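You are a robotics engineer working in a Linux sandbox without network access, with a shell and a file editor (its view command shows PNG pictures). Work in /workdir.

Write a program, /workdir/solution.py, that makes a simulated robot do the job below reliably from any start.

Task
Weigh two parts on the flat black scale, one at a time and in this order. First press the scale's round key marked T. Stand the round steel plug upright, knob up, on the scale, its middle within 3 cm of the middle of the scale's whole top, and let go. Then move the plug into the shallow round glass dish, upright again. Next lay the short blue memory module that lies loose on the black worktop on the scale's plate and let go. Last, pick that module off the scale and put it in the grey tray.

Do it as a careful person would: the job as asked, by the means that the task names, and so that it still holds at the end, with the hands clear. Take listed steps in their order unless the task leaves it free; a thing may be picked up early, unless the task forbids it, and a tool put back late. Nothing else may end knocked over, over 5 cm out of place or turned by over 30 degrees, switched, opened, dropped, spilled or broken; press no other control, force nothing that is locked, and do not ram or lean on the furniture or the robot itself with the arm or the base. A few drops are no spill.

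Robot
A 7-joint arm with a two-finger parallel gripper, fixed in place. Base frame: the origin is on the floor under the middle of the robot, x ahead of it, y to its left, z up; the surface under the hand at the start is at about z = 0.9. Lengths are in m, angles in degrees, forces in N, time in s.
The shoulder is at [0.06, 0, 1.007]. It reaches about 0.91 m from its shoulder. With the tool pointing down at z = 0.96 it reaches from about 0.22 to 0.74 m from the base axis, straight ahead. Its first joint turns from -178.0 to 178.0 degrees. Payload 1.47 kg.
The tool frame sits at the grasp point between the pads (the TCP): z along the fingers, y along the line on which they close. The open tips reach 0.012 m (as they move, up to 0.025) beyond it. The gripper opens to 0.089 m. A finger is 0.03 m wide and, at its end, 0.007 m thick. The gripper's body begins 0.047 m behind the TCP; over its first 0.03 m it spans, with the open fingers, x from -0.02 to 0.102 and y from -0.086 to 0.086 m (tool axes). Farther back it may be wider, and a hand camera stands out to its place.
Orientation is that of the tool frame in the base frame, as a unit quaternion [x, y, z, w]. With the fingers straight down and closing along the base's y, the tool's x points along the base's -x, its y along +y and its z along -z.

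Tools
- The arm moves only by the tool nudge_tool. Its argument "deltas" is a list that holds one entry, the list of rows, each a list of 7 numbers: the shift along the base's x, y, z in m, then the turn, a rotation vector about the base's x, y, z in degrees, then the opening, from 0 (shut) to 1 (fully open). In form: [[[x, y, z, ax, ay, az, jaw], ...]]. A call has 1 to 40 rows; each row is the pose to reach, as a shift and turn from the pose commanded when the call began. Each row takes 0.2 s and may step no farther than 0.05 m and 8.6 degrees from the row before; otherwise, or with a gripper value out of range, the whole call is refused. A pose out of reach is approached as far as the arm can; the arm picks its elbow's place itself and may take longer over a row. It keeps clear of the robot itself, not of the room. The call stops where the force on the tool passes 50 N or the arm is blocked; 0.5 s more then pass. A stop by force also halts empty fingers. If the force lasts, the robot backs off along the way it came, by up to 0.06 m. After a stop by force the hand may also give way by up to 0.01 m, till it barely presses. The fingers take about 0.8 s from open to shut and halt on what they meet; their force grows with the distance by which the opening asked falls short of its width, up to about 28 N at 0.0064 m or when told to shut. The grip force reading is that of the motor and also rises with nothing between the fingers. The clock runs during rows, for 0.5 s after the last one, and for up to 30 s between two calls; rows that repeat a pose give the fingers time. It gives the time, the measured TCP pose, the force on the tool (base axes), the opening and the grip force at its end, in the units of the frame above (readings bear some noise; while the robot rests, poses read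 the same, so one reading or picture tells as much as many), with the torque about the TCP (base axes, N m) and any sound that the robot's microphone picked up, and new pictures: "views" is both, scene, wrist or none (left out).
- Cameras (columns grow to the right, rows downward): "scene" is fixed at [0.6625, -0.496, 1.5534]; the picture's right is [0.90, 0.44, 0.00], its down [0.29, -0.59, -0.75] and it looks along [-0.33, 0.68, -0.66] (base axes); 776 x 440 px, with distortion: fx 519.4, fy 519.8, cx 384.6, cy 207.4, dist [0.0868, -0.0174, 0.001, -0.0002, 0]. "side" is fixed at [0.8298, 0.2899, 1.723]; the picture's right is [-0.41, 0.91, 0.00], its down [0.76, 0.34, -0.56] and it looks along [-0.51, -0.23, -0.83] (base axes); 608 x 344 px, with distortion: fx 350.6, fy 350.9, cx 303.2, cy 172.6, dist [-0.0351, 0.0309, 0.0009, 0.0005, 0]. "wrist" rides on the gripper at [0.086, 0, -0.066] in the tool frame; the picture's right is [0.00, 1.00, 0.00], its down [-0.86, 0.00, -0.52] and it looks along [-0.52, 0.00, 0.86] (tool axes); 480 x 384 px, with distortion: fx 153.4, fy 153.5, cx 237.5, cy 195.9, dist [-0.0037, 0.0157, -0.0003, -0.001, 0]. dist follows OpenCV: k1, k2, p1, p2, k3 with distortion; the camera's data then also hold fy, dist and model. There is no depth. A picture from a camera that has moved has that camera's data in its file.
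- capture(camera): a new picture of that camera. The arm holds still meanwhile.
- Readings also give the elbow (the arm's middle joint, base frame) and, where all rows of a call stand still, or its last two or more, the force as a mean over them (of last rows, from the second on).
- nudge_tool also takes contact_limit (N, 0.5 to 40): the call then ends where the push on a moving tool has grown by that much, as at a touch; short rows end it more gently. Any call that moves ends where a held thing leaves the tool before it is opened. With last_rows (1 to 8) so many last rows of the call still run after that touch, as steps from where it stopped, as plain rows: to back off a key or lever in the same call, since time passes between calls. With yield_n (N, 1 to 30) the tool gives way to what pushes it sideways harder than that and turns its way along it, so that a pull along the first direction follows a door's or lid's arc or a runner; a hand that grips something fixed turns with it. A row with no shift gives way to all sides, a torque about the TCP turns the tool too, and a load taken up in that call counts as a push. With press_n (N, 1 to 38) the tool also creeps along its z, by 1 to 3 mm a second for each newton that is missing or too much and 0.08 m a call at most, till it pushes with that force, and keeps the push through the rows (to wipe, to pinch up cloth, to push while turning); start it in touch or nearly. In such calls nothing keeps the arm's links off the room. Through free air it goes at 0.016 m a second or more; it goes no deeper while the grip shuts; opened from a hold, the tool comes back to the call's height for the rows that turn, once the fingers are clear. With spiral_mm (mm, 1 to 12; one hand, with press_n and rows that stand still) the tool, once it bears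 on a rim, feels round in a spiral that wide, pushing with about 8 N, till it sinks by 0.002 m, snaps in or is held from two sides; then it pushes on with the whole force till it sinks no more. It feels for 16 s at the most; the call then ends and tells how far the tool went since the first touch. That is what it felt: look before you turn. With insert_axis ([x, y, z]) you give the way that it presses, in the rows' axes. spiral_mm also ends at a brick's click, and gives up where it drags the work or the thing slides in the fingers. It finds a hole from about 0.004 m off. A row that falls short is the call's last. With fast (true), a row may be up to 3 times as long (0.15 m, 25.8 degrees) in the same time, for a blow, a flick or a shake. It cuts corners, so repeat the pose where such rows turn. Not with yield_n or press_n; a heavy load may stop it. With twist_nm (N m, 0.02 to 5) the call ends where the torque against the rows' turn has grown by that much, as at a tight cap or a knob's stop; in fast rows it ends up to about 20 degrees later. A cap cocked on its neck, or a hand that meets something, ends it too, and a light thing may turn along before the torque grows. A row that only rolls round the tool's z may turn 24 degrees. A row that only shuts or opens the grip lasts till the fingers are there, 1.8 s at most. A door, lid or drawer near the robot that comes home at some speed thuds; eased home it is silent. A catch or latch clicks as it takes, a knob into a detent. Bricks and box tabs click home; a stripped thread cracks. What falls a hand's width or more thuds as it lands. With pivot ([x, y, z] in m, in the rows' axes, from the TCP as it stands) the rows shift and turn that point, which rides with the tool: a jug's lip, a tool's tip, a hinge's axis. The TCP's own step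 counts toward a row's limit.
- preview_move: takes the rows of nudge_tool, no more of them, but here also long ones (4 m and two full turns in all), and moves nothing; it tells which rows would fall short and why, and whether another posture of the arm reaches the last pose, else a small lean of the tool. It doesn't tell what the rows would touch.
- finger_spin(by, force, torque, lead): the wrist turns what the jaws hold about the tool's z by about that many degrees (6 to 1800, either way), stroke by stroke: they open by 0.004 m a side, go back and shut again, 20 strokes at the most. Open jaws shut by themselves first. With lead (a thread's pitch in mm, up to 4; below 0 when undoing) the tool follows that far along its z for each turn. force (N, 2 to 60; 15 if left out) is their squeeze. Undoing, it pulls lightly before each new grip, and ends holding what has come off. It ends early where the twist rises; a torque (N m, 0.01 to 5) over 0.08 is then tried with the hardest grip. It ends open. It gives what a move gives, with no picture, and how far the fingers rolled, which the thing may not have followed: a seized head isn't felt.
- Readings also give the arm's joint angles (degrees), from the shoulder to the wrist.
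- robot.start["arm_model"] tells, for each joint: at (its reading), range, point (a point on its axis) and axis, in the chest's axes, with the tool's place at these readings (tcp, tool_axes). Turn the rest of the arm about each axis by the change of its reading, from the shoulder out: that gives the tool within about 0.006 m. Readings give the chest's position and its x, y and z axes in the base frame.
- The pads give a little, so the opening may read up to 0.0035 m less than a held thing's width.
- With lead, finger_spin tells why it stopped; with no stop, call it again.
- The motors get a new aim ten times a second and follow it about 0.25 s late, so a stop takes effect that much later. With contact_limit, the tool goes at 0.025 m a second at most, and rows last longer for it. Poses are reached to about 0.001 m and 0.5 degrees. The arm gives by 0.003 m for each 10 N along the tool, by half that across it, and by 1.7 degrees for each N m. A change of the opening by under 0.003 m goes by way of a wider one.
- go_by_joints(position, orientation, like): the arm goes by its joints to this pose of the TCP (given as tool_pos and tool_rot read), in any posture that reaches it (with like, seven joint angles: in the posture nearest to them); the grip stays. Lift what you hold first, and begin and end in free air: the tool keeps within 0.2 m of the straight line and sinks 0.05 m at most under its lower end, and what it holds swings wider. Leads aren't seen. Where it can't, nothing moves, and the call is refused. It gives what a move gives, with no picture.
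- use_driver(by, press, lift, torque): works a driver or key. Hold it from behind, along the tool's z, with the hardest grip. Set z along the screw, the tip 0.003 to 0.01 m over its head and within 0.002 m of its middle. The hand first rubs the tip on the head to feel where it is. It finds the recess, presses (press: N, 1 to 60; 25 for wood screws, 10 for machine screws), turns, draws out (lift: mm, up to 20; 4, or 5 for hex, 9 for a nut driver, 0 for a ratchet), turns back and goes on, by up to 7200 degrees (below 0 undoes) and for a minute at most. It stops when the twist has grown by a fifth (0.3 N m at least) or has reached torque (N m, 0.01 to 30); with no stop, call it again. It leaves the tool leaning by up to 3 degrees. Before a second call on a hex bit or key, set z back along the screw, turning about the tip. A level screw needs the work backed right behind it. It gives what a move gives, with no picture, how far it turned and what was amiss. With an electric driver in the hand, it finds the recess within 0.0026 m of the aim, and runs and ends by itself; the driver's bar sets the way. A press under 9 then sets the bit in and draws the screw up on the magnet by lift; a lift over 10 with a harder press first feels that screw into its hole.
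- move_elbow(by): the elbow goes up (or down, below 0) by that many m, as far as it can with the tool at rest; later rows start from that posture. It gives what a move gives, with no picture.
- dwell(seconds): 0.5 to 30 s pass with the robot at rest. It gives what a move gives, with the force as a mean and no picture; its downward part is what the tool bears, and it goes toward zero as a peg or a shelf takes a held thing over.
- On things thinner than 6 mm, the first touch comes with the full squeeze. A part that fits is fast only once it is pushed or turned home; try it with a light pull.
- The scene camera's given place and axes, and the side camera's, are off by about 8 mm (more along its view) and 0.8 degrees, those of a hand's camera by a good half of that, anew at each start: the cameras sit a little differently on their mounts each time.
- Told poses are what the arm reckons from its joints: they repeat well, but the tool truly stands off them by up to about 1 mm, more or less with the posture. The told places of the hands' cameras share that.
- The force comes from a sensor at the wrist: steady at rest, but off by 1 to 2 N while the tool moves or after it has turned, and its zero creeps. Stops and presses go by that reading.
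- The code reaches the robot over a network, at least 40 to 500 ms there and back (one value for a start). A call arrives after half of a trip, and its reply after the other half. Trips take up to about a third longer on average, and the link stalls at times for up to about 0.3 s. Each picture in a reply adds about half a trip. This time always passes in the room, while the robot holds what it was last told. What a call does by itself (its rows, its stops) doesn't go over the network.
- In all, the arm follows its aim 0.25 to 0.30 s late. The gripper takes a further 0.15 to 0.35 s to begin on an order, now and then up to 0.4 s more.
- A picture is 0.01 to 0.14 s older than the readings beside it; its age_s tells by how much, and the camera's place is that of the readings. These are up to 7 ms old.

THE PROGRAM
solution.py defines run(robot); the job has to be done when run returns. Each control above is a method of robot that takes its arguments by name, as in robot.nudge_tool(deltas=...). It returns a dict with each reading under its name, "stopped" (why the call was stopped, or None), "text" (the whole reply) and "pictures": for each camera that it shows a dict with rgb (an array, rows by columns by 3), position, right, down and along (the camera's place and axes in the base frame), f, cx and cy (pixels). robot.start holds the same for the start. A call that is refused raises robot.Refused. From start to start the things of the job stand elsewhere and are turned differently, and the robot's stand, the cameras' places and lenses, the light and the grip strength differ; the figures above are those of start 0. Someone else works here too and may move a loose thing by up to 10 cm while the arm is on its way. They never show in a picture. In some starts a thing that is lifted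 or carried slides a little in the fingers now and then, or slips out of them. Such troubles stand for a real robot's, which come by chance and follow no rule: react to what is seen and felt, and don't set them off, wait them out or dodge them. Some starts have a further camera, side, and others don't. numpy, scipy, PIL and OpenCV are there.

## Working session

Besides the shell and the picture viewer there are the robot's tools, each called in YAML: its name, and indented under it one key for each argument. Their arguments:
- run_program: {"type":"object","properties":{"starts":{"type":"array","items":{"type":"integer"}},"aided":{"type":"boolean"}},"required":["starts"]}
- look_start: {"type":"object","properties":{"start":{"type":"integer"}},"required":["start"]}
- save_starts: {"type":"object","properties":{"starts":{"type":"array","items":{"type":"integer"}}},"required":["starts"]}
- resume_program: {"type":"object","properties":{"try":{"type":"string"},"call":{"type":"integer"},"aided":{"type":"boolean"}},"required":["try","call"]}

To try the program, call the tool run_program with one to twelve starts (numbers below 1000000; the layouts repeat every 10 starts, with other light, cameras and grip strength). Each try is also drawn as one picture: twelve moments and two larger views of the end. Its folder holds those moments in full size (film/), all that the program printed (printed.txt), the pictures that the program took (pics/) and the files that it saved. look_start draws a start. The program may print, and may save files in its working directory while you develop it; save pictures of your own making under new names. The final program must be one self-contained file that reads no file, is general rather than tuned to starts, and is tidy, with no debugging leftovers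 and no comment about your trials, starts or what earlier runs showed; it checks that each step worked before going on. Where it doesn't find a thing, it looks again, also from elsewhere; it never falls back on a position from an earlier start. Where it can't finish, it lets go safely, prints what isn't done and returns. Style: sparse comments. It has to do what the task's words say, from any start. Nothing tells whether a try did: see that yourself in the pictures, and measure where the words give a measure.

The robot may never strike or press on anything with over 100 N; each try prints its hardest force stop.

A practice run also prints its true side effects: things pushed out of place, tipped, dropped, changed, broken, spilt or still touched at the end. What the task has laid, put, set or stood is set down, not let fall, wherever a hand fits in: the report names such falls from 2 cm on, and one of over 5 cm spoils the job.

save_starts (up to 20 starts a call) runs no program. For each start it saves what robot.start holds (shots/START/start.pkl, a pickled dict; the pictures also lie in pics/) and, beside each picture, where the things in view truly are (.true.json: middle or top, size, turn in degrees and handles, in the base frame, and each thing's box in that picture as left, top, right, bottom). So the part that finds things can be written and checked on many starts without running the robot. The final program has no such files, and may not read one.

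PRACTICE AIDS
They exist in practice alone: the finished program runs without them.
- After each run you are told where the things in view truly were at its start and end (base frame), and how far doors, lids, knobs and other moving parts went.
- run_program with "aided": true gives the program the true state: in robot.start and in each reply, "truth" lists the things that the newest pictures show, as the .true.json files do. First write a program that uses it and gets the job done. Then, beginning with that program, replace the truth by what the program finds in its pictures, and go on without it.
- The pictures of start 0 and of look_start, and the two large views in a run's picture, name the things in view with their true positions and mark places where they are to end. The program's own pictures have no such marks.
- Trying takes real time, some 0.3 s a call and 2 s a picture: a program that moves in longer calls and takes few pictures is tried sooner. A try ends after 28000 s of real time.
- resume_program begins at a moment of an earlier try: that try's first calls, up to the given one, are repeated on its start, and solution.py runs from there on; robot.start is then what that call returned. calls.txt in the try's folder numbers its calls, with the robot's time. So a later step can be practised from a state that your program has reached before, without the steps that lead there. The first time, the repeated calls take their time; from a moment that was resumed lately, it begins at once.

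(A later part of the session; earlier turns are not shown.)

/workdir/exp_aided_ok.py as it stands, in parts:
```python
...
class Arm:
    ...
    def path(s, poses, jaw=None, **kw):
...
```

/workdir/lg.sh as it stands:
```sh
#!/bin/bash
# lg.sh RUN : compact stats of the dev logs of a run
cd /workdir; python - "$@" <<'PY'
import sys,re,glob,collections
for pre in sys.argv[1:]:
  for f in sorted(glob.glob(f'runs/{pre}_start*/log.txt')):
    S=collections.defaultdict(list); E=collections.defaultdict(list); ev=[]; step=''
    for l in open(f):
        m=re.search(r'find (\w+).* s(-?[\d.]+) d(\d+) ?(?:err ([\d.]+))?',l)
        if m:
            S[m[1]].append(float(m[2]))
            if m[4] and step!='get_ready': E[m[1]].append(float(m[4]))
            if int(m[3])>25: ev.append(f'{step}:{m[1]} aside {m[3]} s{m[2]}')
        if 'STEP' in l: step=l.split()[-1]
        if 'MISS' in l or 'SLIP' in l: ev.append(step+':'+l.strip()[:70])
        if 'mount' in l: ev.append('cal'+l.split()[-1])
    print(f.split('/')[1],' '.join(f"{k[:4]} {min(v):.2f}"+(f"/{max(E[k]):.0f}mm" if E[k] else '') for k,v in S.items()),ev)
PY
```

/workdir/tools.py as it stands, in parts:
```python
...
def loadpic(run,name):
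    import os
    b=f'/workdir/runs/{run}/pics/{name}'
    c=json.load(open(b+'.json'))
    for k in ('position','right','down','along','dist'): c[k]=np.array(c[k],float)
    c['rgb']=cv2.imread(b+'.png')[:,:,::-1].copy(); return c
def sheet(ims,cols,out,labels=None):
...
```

View /workdir/runs/009_start8/film.png

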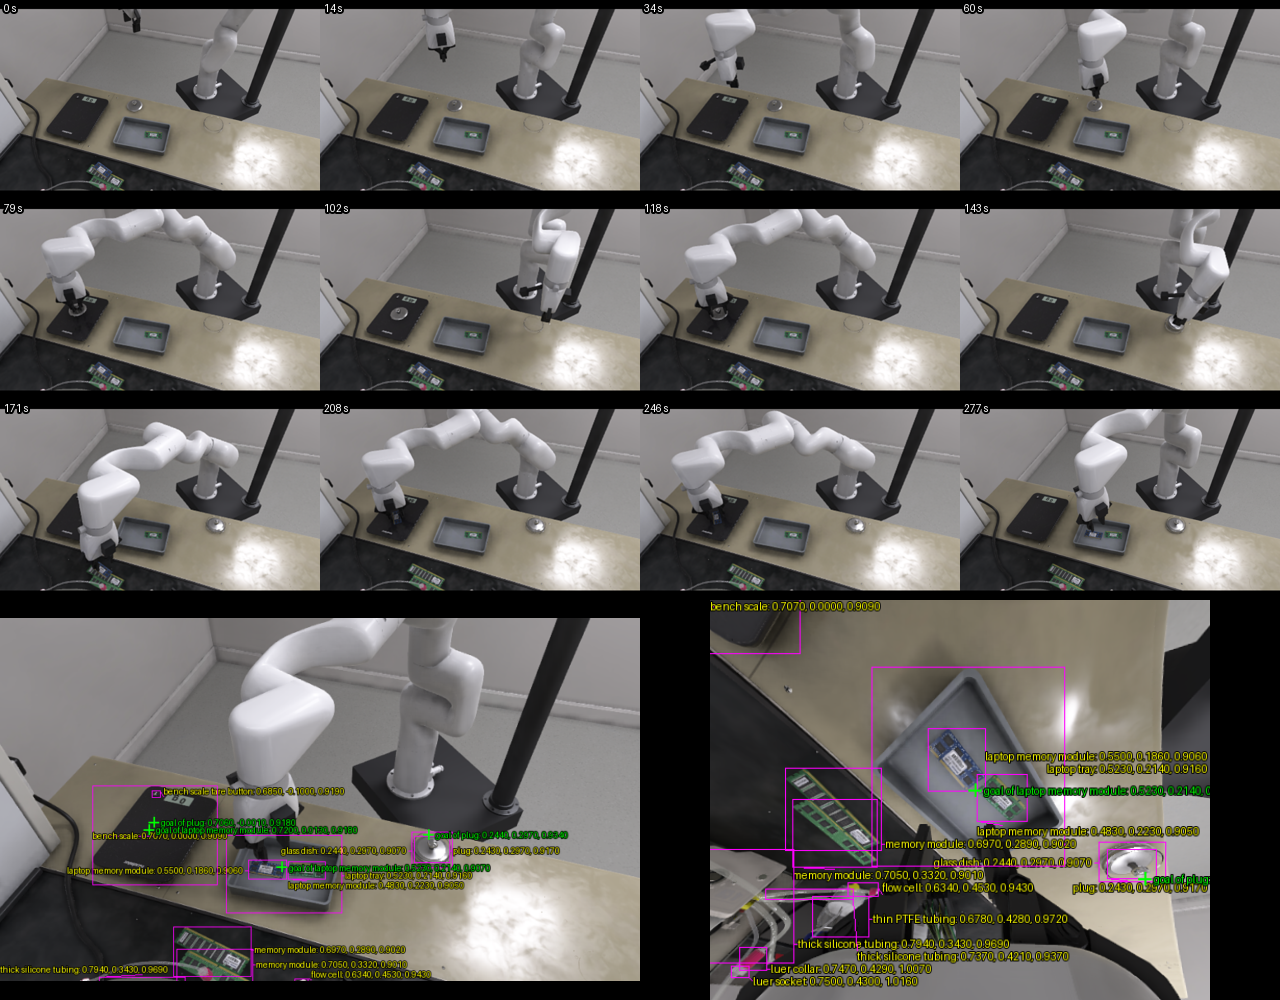

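run_program:
  starts: [20,21,22,23,24,25,26,27,28,29]

```text
start 20: the program ran to its end; ended at 310 s after 120 calls; force stops 0; side effects: none; picture: runs/010_start20/film.png
truly, at the start (base frame, m): bench scale tare button middle [0.579, -0.135, 0.919], slid to -0.0 (shut 0.0, open 0.002); plug middle [0.38, 0.026, 0.913], turned -108.0 degrees; bench scale pan top [0.614, -0.022, 0.918], turned -45.0 degrees; glass dish middle [0.362, 0.291, 0.907], turned 13.0 degrees; laptop memory module middle [0.596, 0.233, 0.905], turned 117.0 degrees; laptop tray middle [0.476, 0.162, 0.916], turned 146.0 degrees; laptop memory module middle [0.516, 0.158, 0.905], turned 153.0 degrees; memory module middle [0.594, 0.256, 0.902], turned -54.0 degrees; thin PTFE tubing middle [0.572, 0.393, 0.972]; luer collar middle [0.612, 0.407, 1.136], turned -46.0 degrees; memory module middle [0.598, 0.297, 0.901], turned -54.0 degrees; flow cell middle [0.527, 0.418, 0.943], turned -66.0 degrees; bench scale middle [0.601, -0.035, 0.909], turned -45.0 degrees; thick silicone tubing middle [0.603, 0.425, 1.087]; white vent plug middle [0.502, 0.5, 1.034], turned -45.0 degrees; memory module middle [0.422, 0.48, 0.933], turned -71.0 degrees
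truly, at the end (base frame, m): bench scale tare button middle [0.579, -0.135, 0.919], slid to -0.0 (shut 0.0, open 0.002); plug middle [0.358, 0.298, 0.917], turned -57.0 degrees; bench scale pan top [0.614, -0.022, 0.918], turned -45.0 degrees; glass dish middle [0.358, 0.298, 0.907], turned 15.0 degrees; laptop memory module middle [0.441, 0.184, 0.906], turned 146.0 degrees; laptop tray middle [0.476, 0.162, 0.916], turned 146.0 degrees; laptop memory module middle [0.516, 0.158, 0.905], turned 153.0 degrees; memory module middle [0.591, 0.254, 0.902], turned -54.0 degrees; memory module middle [0.598, 0.297, 0.901], turned -54.0 degrees; thin PTFE tubing middle [0.572, 0.393, 0.972]; flow cell middle [0.527, 0.418, 0.943], turned -66.0 degrees; thick silicone tubing middle [0.688, 0.308, 0.969]; luer collar middle [0.641, 0.394, 1.007], turned -49.0 degrees; thick silicone tubing middle [0.631, 0.386, 0.937]; thick silicone tubing middle [0.603, 0.425, 1.087]; luer collar middle [0.612, 0.407, 1.136], turned -46.0 degrees
truly, parts that move: bench scale tare button slides from 0 (shut) to 2 (open) mm: -0 at the start, -0 to 1.5 on the way, -0 at the end; white tube clamp turns from 0 (shut) to 60 (open) degrees: -0 at the start, -0 to -0 on the way, -0 at the end; pump power switch turns from -14 (shut) to 14 (open) degrees: 14 at the start, 14 to 14 on the way, 14 at the end; tube clamp catch slides from 0 (shut) to 5 (open) mm: -0 at the start, -0 to -0 on the way, -0 at the end
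All steps are done.

start 21: the program ran to its end; ended at 309 s after 120 calls; force stops 0; side effects: none; picture: runs/010_start21/film.png
truly, at the start (base frame, m): bench scale tare button middle [0.614, -0.029, 0.919], slid to -0.0 (shut 0.0, open 0.002); plug middle [0.371, 0.174, 0.913], turned 146.0 degrees; bench scale pan top [0.649, 0.083, 0.918], turned -45.0 degrees; glass dish middle [0.209, 0.327, 0.907], turned 162.0 degrees; laptop memory module middle [0.631, 0.339, 0.905], turned 117.0 degrees; laptop tray middle [0.45, 0.293, 0.916], turned 147.0 degrees; memory module middle [0.429, 0.601, 0.919], turned -71.0 degrees; memory module middle [0.458, 0.586, 0.933], turned -71.0 degrees; memory module middle [0.442, 0.597, 0.919], turned -71.0 degrees; laptop memory module middle [0.49, 0.289, 0.905], turned 154.0 degrees; white vent plug middle [0.495, 0.636, 1.014], turned -45.0 degrees; memory module middle [0.468, 0.591, 0.92], turned -71.0 degrees; bluish PTFE tubing middle [0.498, 0.66, 1.057]; slotted board rack middle [0.453, 0.599, 0.915], turned -71.0 degrees; white vent plug middle [0.537, 0.606, 1.034], turned -45.0 degrees; memory module middle [0.471, 0.616, 0.919], turned -71.0 degrees
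truly, at the end (base frame, m): bench scale tare button middle [0.614, -0.029, 0.919], slid to -0.0 (shut 0.0, open 0.002); plug middle [0.205, 0.33, 0.917], turned 173.0 degrees; bench scale pan top [0.649, 0.083, 0.918], turned -45.0 degrees; glass dish middle [0.205, 0.331, 0.907], turned 162.0 degrees; laptop memory module middle [0.412, 0.316, 0.906], turned 147.0 degrees; laptop tray middle [0.45, 0.293, 0.916], turned 147.0 degrees; laptop memory module middle [0.49, 0.289, 0.905], turned 154.0 degrees; memory module middle [0.627, 0.36, 0.901], turned -54.0 degrees; flow cell middle [0.563, 0.524, 0.943], turned -67.0 degrees; memory module middle [0.634, 0.403, 0.901], turned -54.0 degrees; thin PTFE tubing middle [0.607, 0.499, 0.972]; luer collar middle [0.642, 0.515, 1.056], turned -39.0 degrees; memory module middle [0.458, 0.586, 0.933], turned -71.0 degrees; thick silicone tubing middle [0.638, 0.531, 1.087]; memory module middle [0.468, 0.591, 0.92], turned -71.0 degrees; memory module middle [0.442, 0.597, 0.919], turned -71.0 degrees
truly, parts that move: bench scale tare button slides from 0 (shut) to 2 (open) mm: -0 at the start, -0 to 1.5 on the way, -0 at the end; white tube clamp turns from 0 (shut) to 60 (open) degrees: -0 at the start, -0 to -0 on the way, -0 at the end; pump power switch turns from -14 (shut) to 14 (open) degrees: 14 at the start, 14 to 14 on the way, 14 at the end; tube clamp catch slides from 0 (shut) to 5 (open) mm: -0 at the start, -0 to -0 on the way, -0 at the end
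All steps are done.

start 22: the program ran to its end; ended at 492 s after 214 calls; force stops 0; side effects: laptop memory module was let fall 4 cm into its place; picture: runs/010_start22/film.png
truly, at the start (base frame, m): bench scale tare button middle [0.615, -0.099, 0.919], slid to -0.0 (shut 0.0, open 0.002); plug middle [0.403, 0.038, 0.913], turned -64.0 degrees; bench scale pan top [0.649, 0.013, 0.918], turned -45.0 degrees; glass dish middle [0.352, 0.126, 0.907], turned 137.0 degrees; laptop memory module middle [0.631, 0.268, 0.905], turned 117.0 degrees; laptop tray middle [0.425, 0.241, 0.916], turned -45.0 degrees; bench scale middle [0.636, 0.0, 0.909], turned -45.0 degrees; pump plug middle [0.837, -0.12, 1.07], turned -45.0 degrees
truly, at the end (base frame, m): bench scale tare button middle [0.615, -0.099, 0.919], slid to -0.0 (shut 0.0, open 0.002); plug middle [0.347, 0.133, 0.917], turned -13.0 degrees; bench scale pan top [0.649, 0.013, 0.918], turned -45.0 degrees; glass dish middle [0.347, 0.133, 0.907], turned 141.0 degrees; laptop memory module middle [0.606, 0.256, 0.902], turned 132.0 degrees; laptop tray middle [0.425, 0.241, 0.916], turned -45.0 degrees; memory module middle [0.619, 0.287, 0.902], turned -48.0 degrees; memory module middle [0.634, 0.333, 0.901], turned -54.0 degrees; thick silicone tubing middle [0.723, 0.344, 0.969]; thick silicone tubing middle [0.666, 0.422, 0.937]; luer collar middle [0.676, 0.43, 1.007], turned -49.0 degrees; white tube clamp middle [0.755, 0.374, 0.988], turned to -0.0 degrees (shut 0.0, open 60.0); luer socket middle [0.68, 0.431, 1.016], turned -49.0 degrees; tube clamp catch middle [0.725, 0.418, 0.977], slid to -0.0 (shut 0.0, open 0.005); thick silicone tubing middle [0.796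, 0.33, 1.023]; thick silicone tubing middle [0.695, 0.442, 0.978]
truly, parts that move: bench scale tare button slides from 0 (shut) to 2 (open) mm: -0 at the start, -0 to 1.5 on the way, -0 at the end; white tube clamp turns from 0 (shut) to 60 (open) degrees: -0 at the start, -0 to -0 on the way, -0 at the end; tube clamp catch slides from 0 (shut) to 5 (open) mm: -0 at the start, -0 to -0 on the way, -0 at the end; run key slides from 0 (shut) to 2 (open) mm: -0 at the start, -0 to -0 on the way, -0 at the end; reverse key slides from 0 (shut) to 2 (open) mm: -0 at the start, -0 to -0 on the way, -0 at the end; zero key slides from 0 (shut) to 2 (open) mm: -0 at the start, -0 to -0 on the way, -0 at the end
SLIP [0.6291 0.2676 0.9696]
MISS the fingers did not close on it
MISS the fingers did not close on it
MISS the fingers did not close on it
MISS the fingers did not close on it
MISS the fingers did not close on it
MISS the fingers did not close on it
MISS the fingers did not close on it
Stopped because the fingers did not close on it. Not done: lay the module on the scale; put the module in the tray.

start 23: the program ran to its end; ended at 268 s after 119 calls; force stops 0; side effects: none; picture: runs/010_start23/film.png
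truly, at the start (base frame, m): bench scale tare button middle [0.65, -0.064, 0.919], slid to -0.0 (shut 0.0, open 0.002); plug middle [0.501, 0.059, 0.913], turned -129.0 degrees; bench scale pan top [0.684, 0.048, 0.918], turned -45.0 degrees; glass dish middle [0.334, 0.26, 0.907], turned -64.0 degrees; laptop memory module middle [0.666, 0.304, 0.905], turned 117.0 degrees; laptop tray middle [0.516, 0.219, 0.916], turned -45.0 degrees; laptop memory module middle [0.478, 0.231, 0.905], turned -38.0 degrees; bench scale middle [0.672, 0.036, 0.909], turned -45.0 degrees
truly, at the end (base frame, m): bench scale tare button middle [0.65, -0.064, 0.919], slid to -0.0 (shut 0.0, open 0.002); plug middle [0.331, 0.265, 0.917], turned -81.0 degrees; bench scale pan top [0.684, 0.048, 0.918], turned -45.0 degrees; glass dish middle [0.331, 0.265, 0.907], turned -63.0 degrees; laptop memory module middle [0.541, 0.183, 0.906], turned 136.0 degrees; laptop tray middle [0.516, 0.219, 0.916], turned -45.0 degrees; laptop memory module middle [0.478, 0.231, 0.905], turned -38.0 degrees; memory module middle [0.662, 0.325, 0.901], turned -54.0 degrees; memory module middle [0.669, 0.368, 0.901], turned -54.0 degrees; bench scale middle [0.672, 0.036, 0.909], turned -45.0 degrees; thick silicone tubing middle [0.758, 0.379, 0.969]; flow cell middle [0.598, 0.489, 0.943], turned -66.0 degrees; thick silicone tubing middle [0.701, 0.457, 0.937]; white tube clamp middle [0.79, 0.41, 0.988], turned to -0.0 degrees (shut 0.0, open 60.0); luer collar middle [0.682, 0.478, 1.136], turned -46.0 degrees; luer socket middle [0.685, 0.477, 1.145], turned -46.0 degrees
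truly, parts that move: bench scale tare button slides from 0 (shut) to 2 (open) mm: -0 at the start, -0 to 1.5 on the way, -0 at the end; white tube clamp turns from 0 (shut) to 60 (open) degrees: -0 at the start, -0 to -0 on the way, -0 at the end; tube clamp catch slides from 0 (shut) to 5 (open) mm: -0 at the start, -0 to -0 on the way, -0 at the end; run key slides from 0 (shut) to 2 (open) mm: -0 at the start, -0 to -0 on the way, -0 at the end
SLIP [0.5455 0.1866 0.9373]
All steps are done.

start 24: the program ran to its end; ended at 245 s after 117 calls; force stops 0; side effects: none; picture: runs/010_start24/film.png
truly, at the start (base frame, m): bench scale tare button middle [0.615, -0.17, 0.919], slid to -0.0 (shut 0.0, open 0.002); plug middle [0.418, -0.019, 0.913], turned 57.0 degrees; bench scale pan top [0.649, -0.058, 0.918], turned -45.0 degrees; glass dish middle [0.268, 0.231, 0.907], turned -164.0 degrees; laptop memory module middle [0.631, 0.198, 0.905], turned 117.0 degrees; laptop tray middle [0.496, 0.127, 0.916], turned -26.0 degrees; laptop memory module middle [0.455, 0.126, 0.905], turned -19.0 degrees; bench scale middle [0.636, -0.07, 0.909], turned -45.0 degrees; memory module middle [0.63, 0.221, 0.902], turned -54.0 degrees; luer collar middle [0.647, 0.372, 1.136], turned -46.0 degrees
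truly, at the end (base frame, m): bench scale tare button middle [0.615, -0.17, 0.919], slid to -0.0 (shut 0.0, open 0.002); plug middle [0.263, 0.238, 0.917], turned 111.0 degrees; bench scale pan top [0.649, -0.058, 0.918], turned -45.0 degrees; glass dish middle [0.263, 0.238, 0.907], turned -165.0 degrees; laptop memory module middle [0.511, 0.143, 0.906], turned 78.0 degrees; laptop tray middle [0.496, 0.127, 0.916], turned -26.0 degrees; laptop memory module middle [0.455, 0.126, 0.905], turned -18.0 degrees; memory module middle [0.626, 0.219, 0.901], turned -54.0 degrees; memory module middle [0.634, 0.262, 0.901], turned -54.0 degrees; thin PTFE tubing middle [0.607, 0.358, 0.972]; flow cell middle [0.563, 0.383, 0.943], turned -66.0 degrees; thick silicone tubing middle [0.723, 0.273, 0.969]; luer collar middle [0.676, 0.359, 1.007], turned -49.0 degrees; thick silicone tubing middle [0.666, 0.351, 0.937]; luer socket middle [0.68, 0.36, 1.016], turned -49.0 degrees; blue ported cap middle [0.638, 0.414, 0.976], turned -45.0 degrees
truly, parts that move: bench scale tare button slides from 0 (shut) to 2 (open) mm: -0 at the start, -0 to 1.5 on the way, -0 at the end; white tube clamp turns from 0 (shut) to 60 (open) degrees: -0 at the start, -0 to -0 on the way, -0 at the end; tube clamp catch slides from 0 (shut) to 5 (open) mm: -0 at the start, -0 to -0 on the way, -0 at the end; reverse key slides from 0 (shut) to 2 (open) mm: -0 at the start, -0 to -0 on the way, -0 at the end
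SLIP [0.5132 0.1581 0.969 ]
All steps are done.

start 25: the program ran to its end; ended at 339 s after 145 calls; force stops 0; side effects: none; picture: runs/010_start25/film.png
truly, at the start (base frame, m): bench scale tare button middle [0.579, -0.135, 0.919], slid to -0.0 (shut 0.0, open 0.002); plug middle [0.344, 0.025, 0.913], turned -91.0 degrees; bench scale pan top [0.614, -0.022, 0.918], turned -45.0 degrees; glass dish middle [0.237, 0.269, 0.907], turned 66.0 degrees; laptop memory module middle [0.596, 0.233, 0.905], turned 117.0 degrees; laptop tray middle [0.466, 0.142, 0.916], turned 107.0 degrees; laptop memory module middle [0.494, 0.114, 0.905], turned 114.0 degrees; bench scale middle [0.601, -0.035, 0.909], turned -45.0 degrees; memory module middle [0.594, 0.256, 0.902], turned -54.0 degrees
truly, at the end (base frame, m): bench scale tare button middle [0.579, -0.135, 0.919], slid to -0.0 (shut 0.0, open 0.002); plug middle [0.231, 0.277, 0.917], turned -43.0 degrees; bench scale pan top [0.614, -0.022, 0.918], turned -45.0 degrees; glass dish middle [0.231, 0.277, 0.907], turned 66.0 degrees; laptop memory module middle [0.456, 0.185, 0.906], turned 107.0 degrees; laptop tray middle [0.466, 0.142, 0.916], turned 107.0 degrees; laptop memory module middle [0.494, 0.114, 0.905], turned 114.0 degrees; memory module middle [0.591, 0.254, 0.902], turned -54.0 degrees; memory module middle [0.598, 0.297, 0.901], turned -54.0 degrees; thick silicone tubing middle [0.688, 0.308, 0.969]; flow cell middle [0.527, 0.418, 0.943], turned -66.0 degrees; bench scale middle [0.601, -0.035, 0.909], turned -45.0 degrees; luer collar middle [0.641, 0.394, 1.007], turned -49.0 degrees; thick silicone tubing middle [0.631, 0.386, 0.937]; thick silicone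 tubing middle [0.64, 0.423, 1.056]; white vent plug middle [0.589, 0.452, 1.008], turned -45.0 degrees
truly, parts that move: bench scale tare button slides from 0 (shut) to 2 (open) mm: -0 at the start, -0 to 1.5 on the way, -0 at the end; white tube clamp turns from 0 (shut) to 60 (open) degrees: -0 at the start, -0 to -0 on the way, -0 at the end; tube clamp catch slides from 0 (shut) to 5 (open) mm: -0 at the start, -0 to -0 on the way, -0 at the end; right reagent cupboard door turns from 0 (shut) to 108 (open) degrees: 0 at the start, 0 to 0 on the way, 0 at the end; left reagent cupboard door turns from 0 (shut) to 108 (open) degrees: 0 at the start, 0 to 0 on the way, 0 at the end; pump power switch turns from -14 (shut) to 14 (open) degrees: 14 at the start, 14 to 14 on the way, 14 at the end; run key slides from 0 (shut) to 2 (open) mm: -0 at the start, -0 to -0 on the way, -0 at the end; reverse key slides from 0 (shut) to 2 (open) mm: -0 at the start, -0 to -0 on the way, -0 at the end
SLIP [0.5619 0.0224 0.9691]
All steps are done.

start 26: the program ran to its end; ended at 265 s after 123 calls; force stops 0; side effects: none; picture: runs/010_start26/film.png
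truly, at the start (base frame, m): bench scale tare button middle [0.65, -0.064, 0.919], slid to -0.0 (shut 0.0, open 0.002); plug middle [0.428, 0.079, 0.913], turned 144.0 degrees; bench scale pan top [0.684, 0.048, 0.918], turned -45.0 degrees; glass dish middle [0.291, 0.235, 0.907], turned -8.0 degrees; laptop memory module middle [0.666, 0.304, 0.905], turned 117.0 degrees; laptop tray middle [0.516, 0.219, 0.916], turned -45.0 degrees; laptop memory module middle [0.478, 0.231, 0.905], turned -38.0 degrees
truly, at the end (base frame, m): bench scale tare button middle [0.65, -0.064, 0.919], slid to -0.0 (shut 0.0, open 0.002); plug middle [0.285, 0.241, 0.917], turned -158.0 degrees; bench scale pan top [0.684, 0.048, 0.918], turned -45.0 degrees; glass dish middle [0.286, 0.241, 0.907], turned -8.0 degrees; laptop memory module middle [0.543, 0.191, 0.906], turned 135.0 degrees; laptop tray middle [0.516, 0.219, 0.916], turned -45.0 degrees; laptop memory module middle [0.478, 0.231, 0.905], turned -38.0 degrees; memory module middle [0.662, 0.325, 0.902], turned -54.0 degrees; memory module middle [0.669, 0.368, 0.901], turned -54.0 degrees; thin PTFE tubing middle [0.642, 0.464, 0.972]; flow cell middle [0.598, 0.489, 0.943], turned -66.0 degrees; luer socket middle [0.676, 0.474, 1.048], turned -38.0 degrees; luer collar middle [0.678, 0.479, 1.056], turned -38.0 degrees; thick silicone tubing middle [0.758, 0.379, 0.969]; bench scale middle [0.672, 0.036, 0.909], turned -45.0 degrees; luer collar middle [0.711, 0.465, 1.007], turned -49.0 degrees
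truly, parts that move: bench scale tare button slides from 0 (shut) to 2 (open) mm: -0 at the start, -0 to 1.5 on the way, -0 at the end; white tube clamp turns from 0 (shut) to 60 (open) degrees: -0 at the start, -0 to -0 on the way, -0 at the end; right reagent cupboard door turns from 0 (shut) to 108 (open) degrees: 0 at the start, 0 to 0 on the way, 0 at the end; pump power switch turns from -14 (shut) to 14 (open) degrees: 14 at the start, 14 to 14 on the way, 14 at the end; max key slides from 0 (shut) to 2 (open) mm: -0 at the start, -0 to -0 on the way, -0 at the end; tube clamp catch slides from 0 (shut) to 5 (open) mm: -0 at the start, -0 to -0 on the way, -0 at the end; run key slides from 0 (shut) to 2 (open) mm: -0 at the start, -0 to -0 on the way, -0 at the end; reverse key slides from 0 (shut) to 2 (open) mm: -0 at the start, -0 to -0 on the way, -0 at the end
All steps are done.

start 27: the program ran to its end; ended at 88 s after 32 calls; force stops 0; side effects: none; picture: runs/010_start27/film.png
truly, at the start (base frame, m): bench scale tare button middle [0.614, -0.029, 0.919], slid to -0.0 (shut 0.0, open 0.002); plug middle [0.27, 0.231, 0.913], turned 132.0 degrees; bench scale pan top [0.649, 0.084, 0.918], turned -45.0 degrees; glass dish middle [0.389, 0.401, 0.907], turned 145.0 degrees; laptop memory module middle [0.631, 0.339, 0.905], turned 117.0 degrees; laptop tray middle [0.481, 0.255, 0.916], turned -45.0 degrees; laptop memory module middle [0.442, 0.267, 0.905], turned -38.0 degrees; thick silicone tubing middle [0.638, 0.531, 1.087]; thin PTFE tubing middle [0.717, 0.479, 1.154]; memory module middle [0.63, 0.362, 0.902], turned -54.0 degrees; memory module middle [0.634, 0.403, 0.901], turned -54.0 degrees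; flow cell middle [0.563, 0.524, 0.943], turned -66.0 degrees; thick silicone tubing middle [0.675, 0.529, 1.056]; bluish PTFE tubing middle [0.655, 0.556, 1.075]; white vent plug middle [0.537, 0.606, 1.034], turned -45.0 degrees; luer collar middle [0.631, 0.577, 1.078], turned -100.0 degrees
truly, at the end (base frame, m): bench scale tare button middle [0.614, -0.029, 0.919], slid to -0.0 (shut 0.0, open 0.002); plug middle [0.27, 0.231, 0.913], turned 132.0 degrees; bench scale pan top [0.649, 0.084, 0.918], turned -45.0 degrees; glass dish middle [0.389, 0.401, 0.907], turned 145.0 degrees; laptop memory module middle [0.631, 0.339, 0.905], turned 117.0 degrees; laptop tray middle [0.481, 0.255, 0.916], turned -45.0 degrees; bench scale middle [0.636, 0.071, 0.909], turned -45.0 degrees; pump plug middle [0.837, -0.049, 1.07], turned -45.0 degrees; laptop memory module middle [0.442, 0.267, 0.905], turned -38.0 degrees; pump cord middle [0.849, 0.252, 0.918]; memory module middle [0.63, 0.362, 0.902], turned -54.0 degrees; memory module middle [0.634, 0.403, 0.901], turned -54.0 degrees; thick silicone tubing middle [0.723, 0.414, 0.969]; thick silicone tubing middle [0.796, 0.401, 1.023]
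truly, parts that move: bench scale tare button slides from 0 (shut) to 2 (open) mm: -0 at the start, -0 to -0 on the way, -0 at the end; white tube clamp turns from 0 (shut) to 60 (open) degrees: -0 at the start, -0 to -0 on the way, -0 at the end
Stopped because the scale was not found. Not done: find the scale; press the T key; stand the plug on the scale; put the plug in the dish; lay the module on the scale; put the module in the tray.

start 28: the program ran to its end; ended at 322 s after 123 calls; force stops 0; side effects: none; picture: runs/010_start28/film.png
truly, at the start (base frame, m): bench scale tare button middle [0.685, -0.099, 0.919], slid to -0.0 (shut 0.0, open 0.002); plug middle [0.485, 0.05, 0.913], turned -34.0 degrees; bench scale pan top [0.72, 0.013, 0.918], turned -45.0 degrees; glass dish middle [0.251, 0.292, 0.907], turned -13.0 degrees; laptop memory module middle [0.702, 0.268, 0.905], turned 117.0 degrees; laptop tray middle [0.522, 0.214, 0.916], turned -40.0 degrees; laptop memory module middle [0.483, 0.223, 0.905], turned -33.0 degrees; memory module middle [0.528, 0.516, 0.933], turned -71.0 degrees; memory module middle [0.5, 0.531, 0.919], turned -71.0 degrees; white vent plug middle [0.608, 0.535, 1.034], turned -45.0 degrees; white vent plug middle [0.565, 0.565, 1.014], turned -45.0 degrees; memory module middle [0.513, 0.527, 0.919], turned -71.0 degrees; bluish PTFE tubing middle [0.568, 0.59, 1.057]; memory module middle [0.538, 0.521, 0.92], turned -71.0 degrees; flow cell middle [0.633, 0.453, 0.943], turned -66.0 degrees; slotted board rack middle [0.524, 0.529, 0.915], turned -71.0 degrees
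truly, at the end (base frame, m): bench scale tare button middle [0.685, -0.099, 0.919], slid to -0.0 (shut 0.0, open 0.002); plug middle [0.241, 0.302, 0.917], turned 16.0 degrees; bench scale pan top [0.72, 0.013, 0.918], turned -45.0 degrees; glass dish middle [0.241, 0.302, 0.907], turned -13.0 degrees; laptop memory module middle [0.554, 0.183, 0.906], turned 139.0 degrees; laptop tray middle [0.522, 0.214, 0.916], turned -40.0 degrees; laptop memory module middle [0.483, 0.223, 0.905], turned -33.0 degrees; memory module middle [0.698, 0.29, 0.902], turned -54.0 degrees; memory module middle [0.705, 0.332, 0.901], turned -54.0 degrees; thin PTFE tubing middle [0.678, 0.429, 0.972]; flow cell middle [0.633, 0.453, 0.943], turned -66.0 degrees; luer socket middle [0.711, 0.439, 1.048], turned -38.0 degrees; luer collar middle [0.713, 0.444, 1.056], turned -38.0 degrees; memory module middle [0.528, 0.516, 0.933], turned -71.0 degrees; thick silicone tubing middle [0.709, 0.461, 1.087]; luer collar middle [0.747, 0.43, 1.007], turned -49.0 degrees
truly, parts that move: bench scale tare button slides from 0 (shut) to 2 (open) mm: -0 at the start, -0 to 1.5 on the way, -0 at the end; white tube clamp turns from 0 (shut) to 60 (open) degrees: -0 at the start, -0 to -0 on the way, -0 at the end; pump rotor turns from 0 (shut) to 360 (open) degrees: -0 at the start, -0 to -0 on the way, -0 at the end; right reagent cupboard door turns from 0 (shut) to 108 (open) degrees: 0 at the start, 0 to 0 on the way, 0 at the end; tube clamp catch slides from 0 (shut) to 5 (open) mm: -0 at the start, -0 to -0 on the way, -0 at the end
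All steps are done.

start 29: the program ran to its end; ended at 292 s after 142 calls; force stops 0; side effects: none; picture: runs/010_start29/film.png
truly, at the start (base frame, m): bench scale tare button middle [0.579, -0.135, 0.919], slid to -0.0 (shut 0.0, open 0.002); plug middle [0.338, 0.03, 0.913], turned 30.0 degrees; bench scale pan top [0.614, -0.022, 0.918], turned -45.0 degrees; glass dish middle [0.137, 0.232, 0.907], turned 40.0 degrees; laptop memory module middle [0.596, 0.233, 0.905], turned 117.0 degrees; laptop tray middle [0.445, 0.149, 0.916], turned -45.0 degrees; white vent plug middle [0.502, 0.5, 1.034], turned -45.0 degrees; white vent plug middle [0.459, 0.53, 1.014], turned -45.0 degrees; memory module middle [0.422, 0.48, 0.933], turned -71.0 degrees; blue ported cap middle [0.512, 0.501, 0.976], turned -45.0 degrees; blue ported cap middle [0.469, 0.54, 0.966], turned -45.0 degrees; memory module middle [0.394, 0.495, 0.919], turned -71.0 degrees; memory module middle [0.407, 0.491, 0.919], turned -71.0 degrees; thick silicone tubing middle [0.603, 0.425, 1.087]; memory module middle [0.432, 0.485, 0.92], turned -71.0 degrees; luer collar middle [0.596, 0.471, 1.078], turned -100.0 degrees
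truly, at the end (base frame, m): bench scale tare button middle [0.579, -0.135, 0.919], slid to -0.0 (shut 0.0, open 0.002); plug middle [0.13, 0.237, 0.917], turned 67.0 degrees; bench scale pan top [0.614, -0.022, 0.918], turned -45.0 degrees; glass dish middle [0.13, 0.237, 0.907], turned 37.0 degrees; laptop memory module middle [0.475, 0.116, 0.906], turned 135.0 degrees; laptop tray middle [0.445, 0.149, 0.916], turned -45.0 degrees; laptop memory module middle [0.407, 0.161, 0.905], turned -38.0 degrees; memory module middle [0.591, 0.254, 0.902], turned -54.0 degrees; memory module middle [0.598, 0.297, 0.901], turned -54.0 degrees; thin PTFE tubing middle [0.572, 0.393, 0.972]; flow cell middle [0.527, 0.418, 0.943], turned -66.0 degrees; thick silicone tubing middle [0.688, 0.308, 0.969]; bench scale middle [0.601, -0.035, 0.909], turned -45.0 degrees; luer socket middle [0.644, 0.395, 1.016], turned -49.0 degrees; thick silicone tubing middle [0.603, 0.425, 1.087]; thick silicone tubing middle [0.631, 0.386, 0.937]
truly, parts that move: bench scale tare button slides from 0 (shut) to 2 (open) mm: -0 at the start, -0 to 1.5 on the way, -0 at the end; white tube clamp turns from 0 (shut) to 60 (open) degrees: -0 at the start, -0 to -0 on the way, -0 at the end; pump power switch turns from -14 (shut) to 14 (open) degrees: 14 at the start, 14 to 14 on the way, 14 at the end; tube clamp catch slides from 0 (shut) to 5 (open) mm: -0 at the start, -0 to -0 on the way, -0 at the end; run key slides from 0 (shut) to 2 (open) mm: -0 at the start, -0 to -0 on the way, -0 at the end; reverse key slides from 0 (shut) to 2 (open) mm: -0 at the start, -0 to -0 on the way, -0 at the end
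SLIP [ 0.6127 -0.023   0.9684]
All steps are done.
```

```bash
cd /workdir; ./lg.sh 010 | cut -c1-330; cat runs/010_start27/log.txt; sed -n '/weigh_module/,$p' runs/010_start22/log.txt | cut -c1-150 | head -36; python - <<'EOF'
from tools import *
import os
fs=[os.path.basename(f)[:-4] for f in sorted(glob.glob('runs/010_start27/pics/*wrist.png'))]
sheet([loadpic('010_start27',n)['rgb'] for n in fs[4:7]]+[loadpic('010_start22',os.path.basename(f)[:-4])['rgb'] for f in sorted(glob.glob('runs/010_start22/pics/*wrist.png'))[-1:]],2,'v/a.png')
EOF
```

```text
010_start20 scal 0.60 disp 0.75 plug 0.76 dish 0.67 modu 0.49 tray 0.55 ['cal0.1']
010_start21 scal 0.58 disp 0.83 plug 0.65 dish 0.63 modu 0.48 tray 0.58 ['cal0.09']
010_start22 scal 0.66 disp 0.61 plug 0.77 dish 0.65 modu 0.51 ['cal0.07', 'weigh_module:[204] SLIP [0.6291 0.2676 0.9696] 0.0', 'weigh_module:module aside 27 s0.68', 'weigh_module:[246] MISS the fingers did not close on it None [0.607  0.2536 0.9277]', 'weigh_module:[286] MISS the fingers did not close on it None [0.6107 0.2556 
010_start23 scal 0.57 disp 0.66 plug 0.62 dish 0.48 modu 0.46 tray 0.54 ['cal0.18', 'store_module:[259] SLIP [0.5455 0.1866 0.9373] 0.0']
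010_start24 scal 0.62 disp 0.84 plug 0.71 dish 0.68 modu 0.47 tray 0.65 ['cal0.07', 'store_module:[238] SLIP [0.5132 0.1581 0.969 ] 0.0']
010_start25 scal 0.62 disp 0.71 plug 0.65 dish 0.69 modu 0.50 tray 0.49 ['cal0.19', 'store_module:[275] SLIP [0.5619 0.0224 0.9691] 0.0']
010_start26 scal 0.68 disp 0.78 plug 0.66 dish 0.62 modu 0.48 tray 0.56 ['cal0.09', 'weigh_plug:plug aside 55 s0.75']
010_start27 scal 0.42 []
010_start28 scal 0.63 disp 0.76 plug 0.70 dish 0.74 modu 0.50 tray 0.57 ['cal0.15']
010_start29 scal 0.66 disp 0.93 plug 0.72 dish 0.67 modu 0.51 tray 0.55 ['cal0.09', 'weigh_module:[186] SLIP [ 0.6127 -0.023   0.9684] 0.0']
[0] STEP get_ready
[19]   search scale [[0.569, 0.006]]
[24]   find scale [0.574 0.004 0.9  ] y47 s0.46 d5 
[28]   find scale [0.571 0.004 0.9  ] y42 s0.42 d3 
[45]   search scale [[0.566, 0.009]]
[52]   find scale [0.574 0.004 0.9  ] y46 s0.47 d9 
[56]   find scale [0.571 0.005 0.9  ] y42 s0.44 d6 
[74]   search scale [[0.569, 0.009]]
[79]   find scale [0.574 0.003 0.9  ] y47 s0.48 d8 
[83]   find scale [0.571 0.005 0.9  ] y42 s0.46 d4 
[161] STEP weigh_module
[165]   find scale [ 0.576 -0.06   0.9  ] y45 s0.73 d1 
[165]   search module [[0.624, 0.264]]
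[173]   find module [0.631 0.268 0.903] y116 s0.52 d8 
[177]   find module [0.631 0.268 0.903] y116 s0.53 d1 
[187]     stop stopped in row 23: the force [0.6268, 0.2662, 0.9282, 116.5395, -0.293, 10.0735] tips [0.8987 0.9065]
[193]     stop stopped in row 4: the force  [0.6354, 0.2704, 0.9321, 116.4095, -0.073, -9.8971] tips [0.9104 0.9027]
[199]     stop stopped in row 15: the force [0.6293, 0.2676, 0.9266, 116.3278, 0.342, 4.6642] tips [0.8992 0.9029]
[200]     grasp 0.0301
[204] SLIP [0.6291 0.2676 0.9696] 0.0
[205]     stop stopped in row 1: the held t [0.6291, 0.2676, 0.9696, 116.4021, -0.0974, -0.0604] tips [0.944 0.944]
[212]   find scale [ 0.576 -0.06   0.9  ] y45 s0.74 d0 
[216]   find module [0.607 0.253 0.903] y129 s0.68 d27 
[218]   find module [0.606 0.253 0.903] y129 s0.63 d0 
[222]   find module [0.607 0.253 0.903] y129 s0.66 d1 
[231]     stop stopped in row 16: the force [0.603, 0.2503, 0.9321, 128.8243, 0.0177, 10.0636] tips [0.9026 0.9105]
[238]     stop stopped in row 12: the force [0.6104, 0.2557, 0.9312, 128.7166, -0.0621, -10.2115] tips [0.9097 0.9017]
[244]     stop stopped in row 15: the force [0.6071, 0.2536, 0.9278, 128.6631, -0.1194, -1.0748] tips [0.9028 0.902 ]
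[246] MISS the fingers did not close on it None [0.607  0.2536 0.9277] 0.0
[246]     grasp 0.0
[253]   find scale [ 0.576 -0.061  0.9  ] y45 s0.72 d1 
[258]   find module [0.61  0.256 0.903] y127 s0.58 d4 
[262]   find module [0.611 0.256 0.903] y127 s0.56 d1 
[271]     stop stopped in row 16: the force [0.6069, 0.2529, 0.9319, 127.5845, 0.0625, 10.0035] tips [0.9024 0.9103]
[278]     stop stopped in row 12: the force [0.6144, 0.2584, 0.9312, 127.194, 0.1777, -9.9067] tips [0.9095 0.9018]
[284]     stop stopped in row 15: the force [0.6107, 0.2556, 0.9278, 127.1772, -0.0027, -1.0245] tips [0.9028 0.902 ]
[286] MISS the fingers did not close on it None [0.6107 0.2556 0.9277] 0.0
[286]     grasp 0.0
[293]   find scale [ 0.576 -0.06   0.9  ] y45 s0.71 d1 
[297]   find module [0.61  0.256 0.903] y127 s0.58 d1 
[301]   find module [0.611 0.256 0.903] y127 s0.58 d1 
[310]     stop stopped in row 16: the force [0.6071, 0.2531, 0.9319, 127.5802, 0.113, 9.9011] tips [0.9025 0.9102]
[318]     stop stopped in row 12: the force [0.6143, 0.2585, 0.9309, 127.4736, -0.1545, -9.7945] tips [0.9092 0.9015]
[324]     stop stopped in row 16: the force [0.6109, 0.2556, 0.9278, 127.1271, 0.1004, -0.9744] tips [0.9028 0.902 ]
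[326] MISS the fingers did not close on it None [0.6108 0.2555 0.9276] 0.0
[326]     grasp 0.0
```

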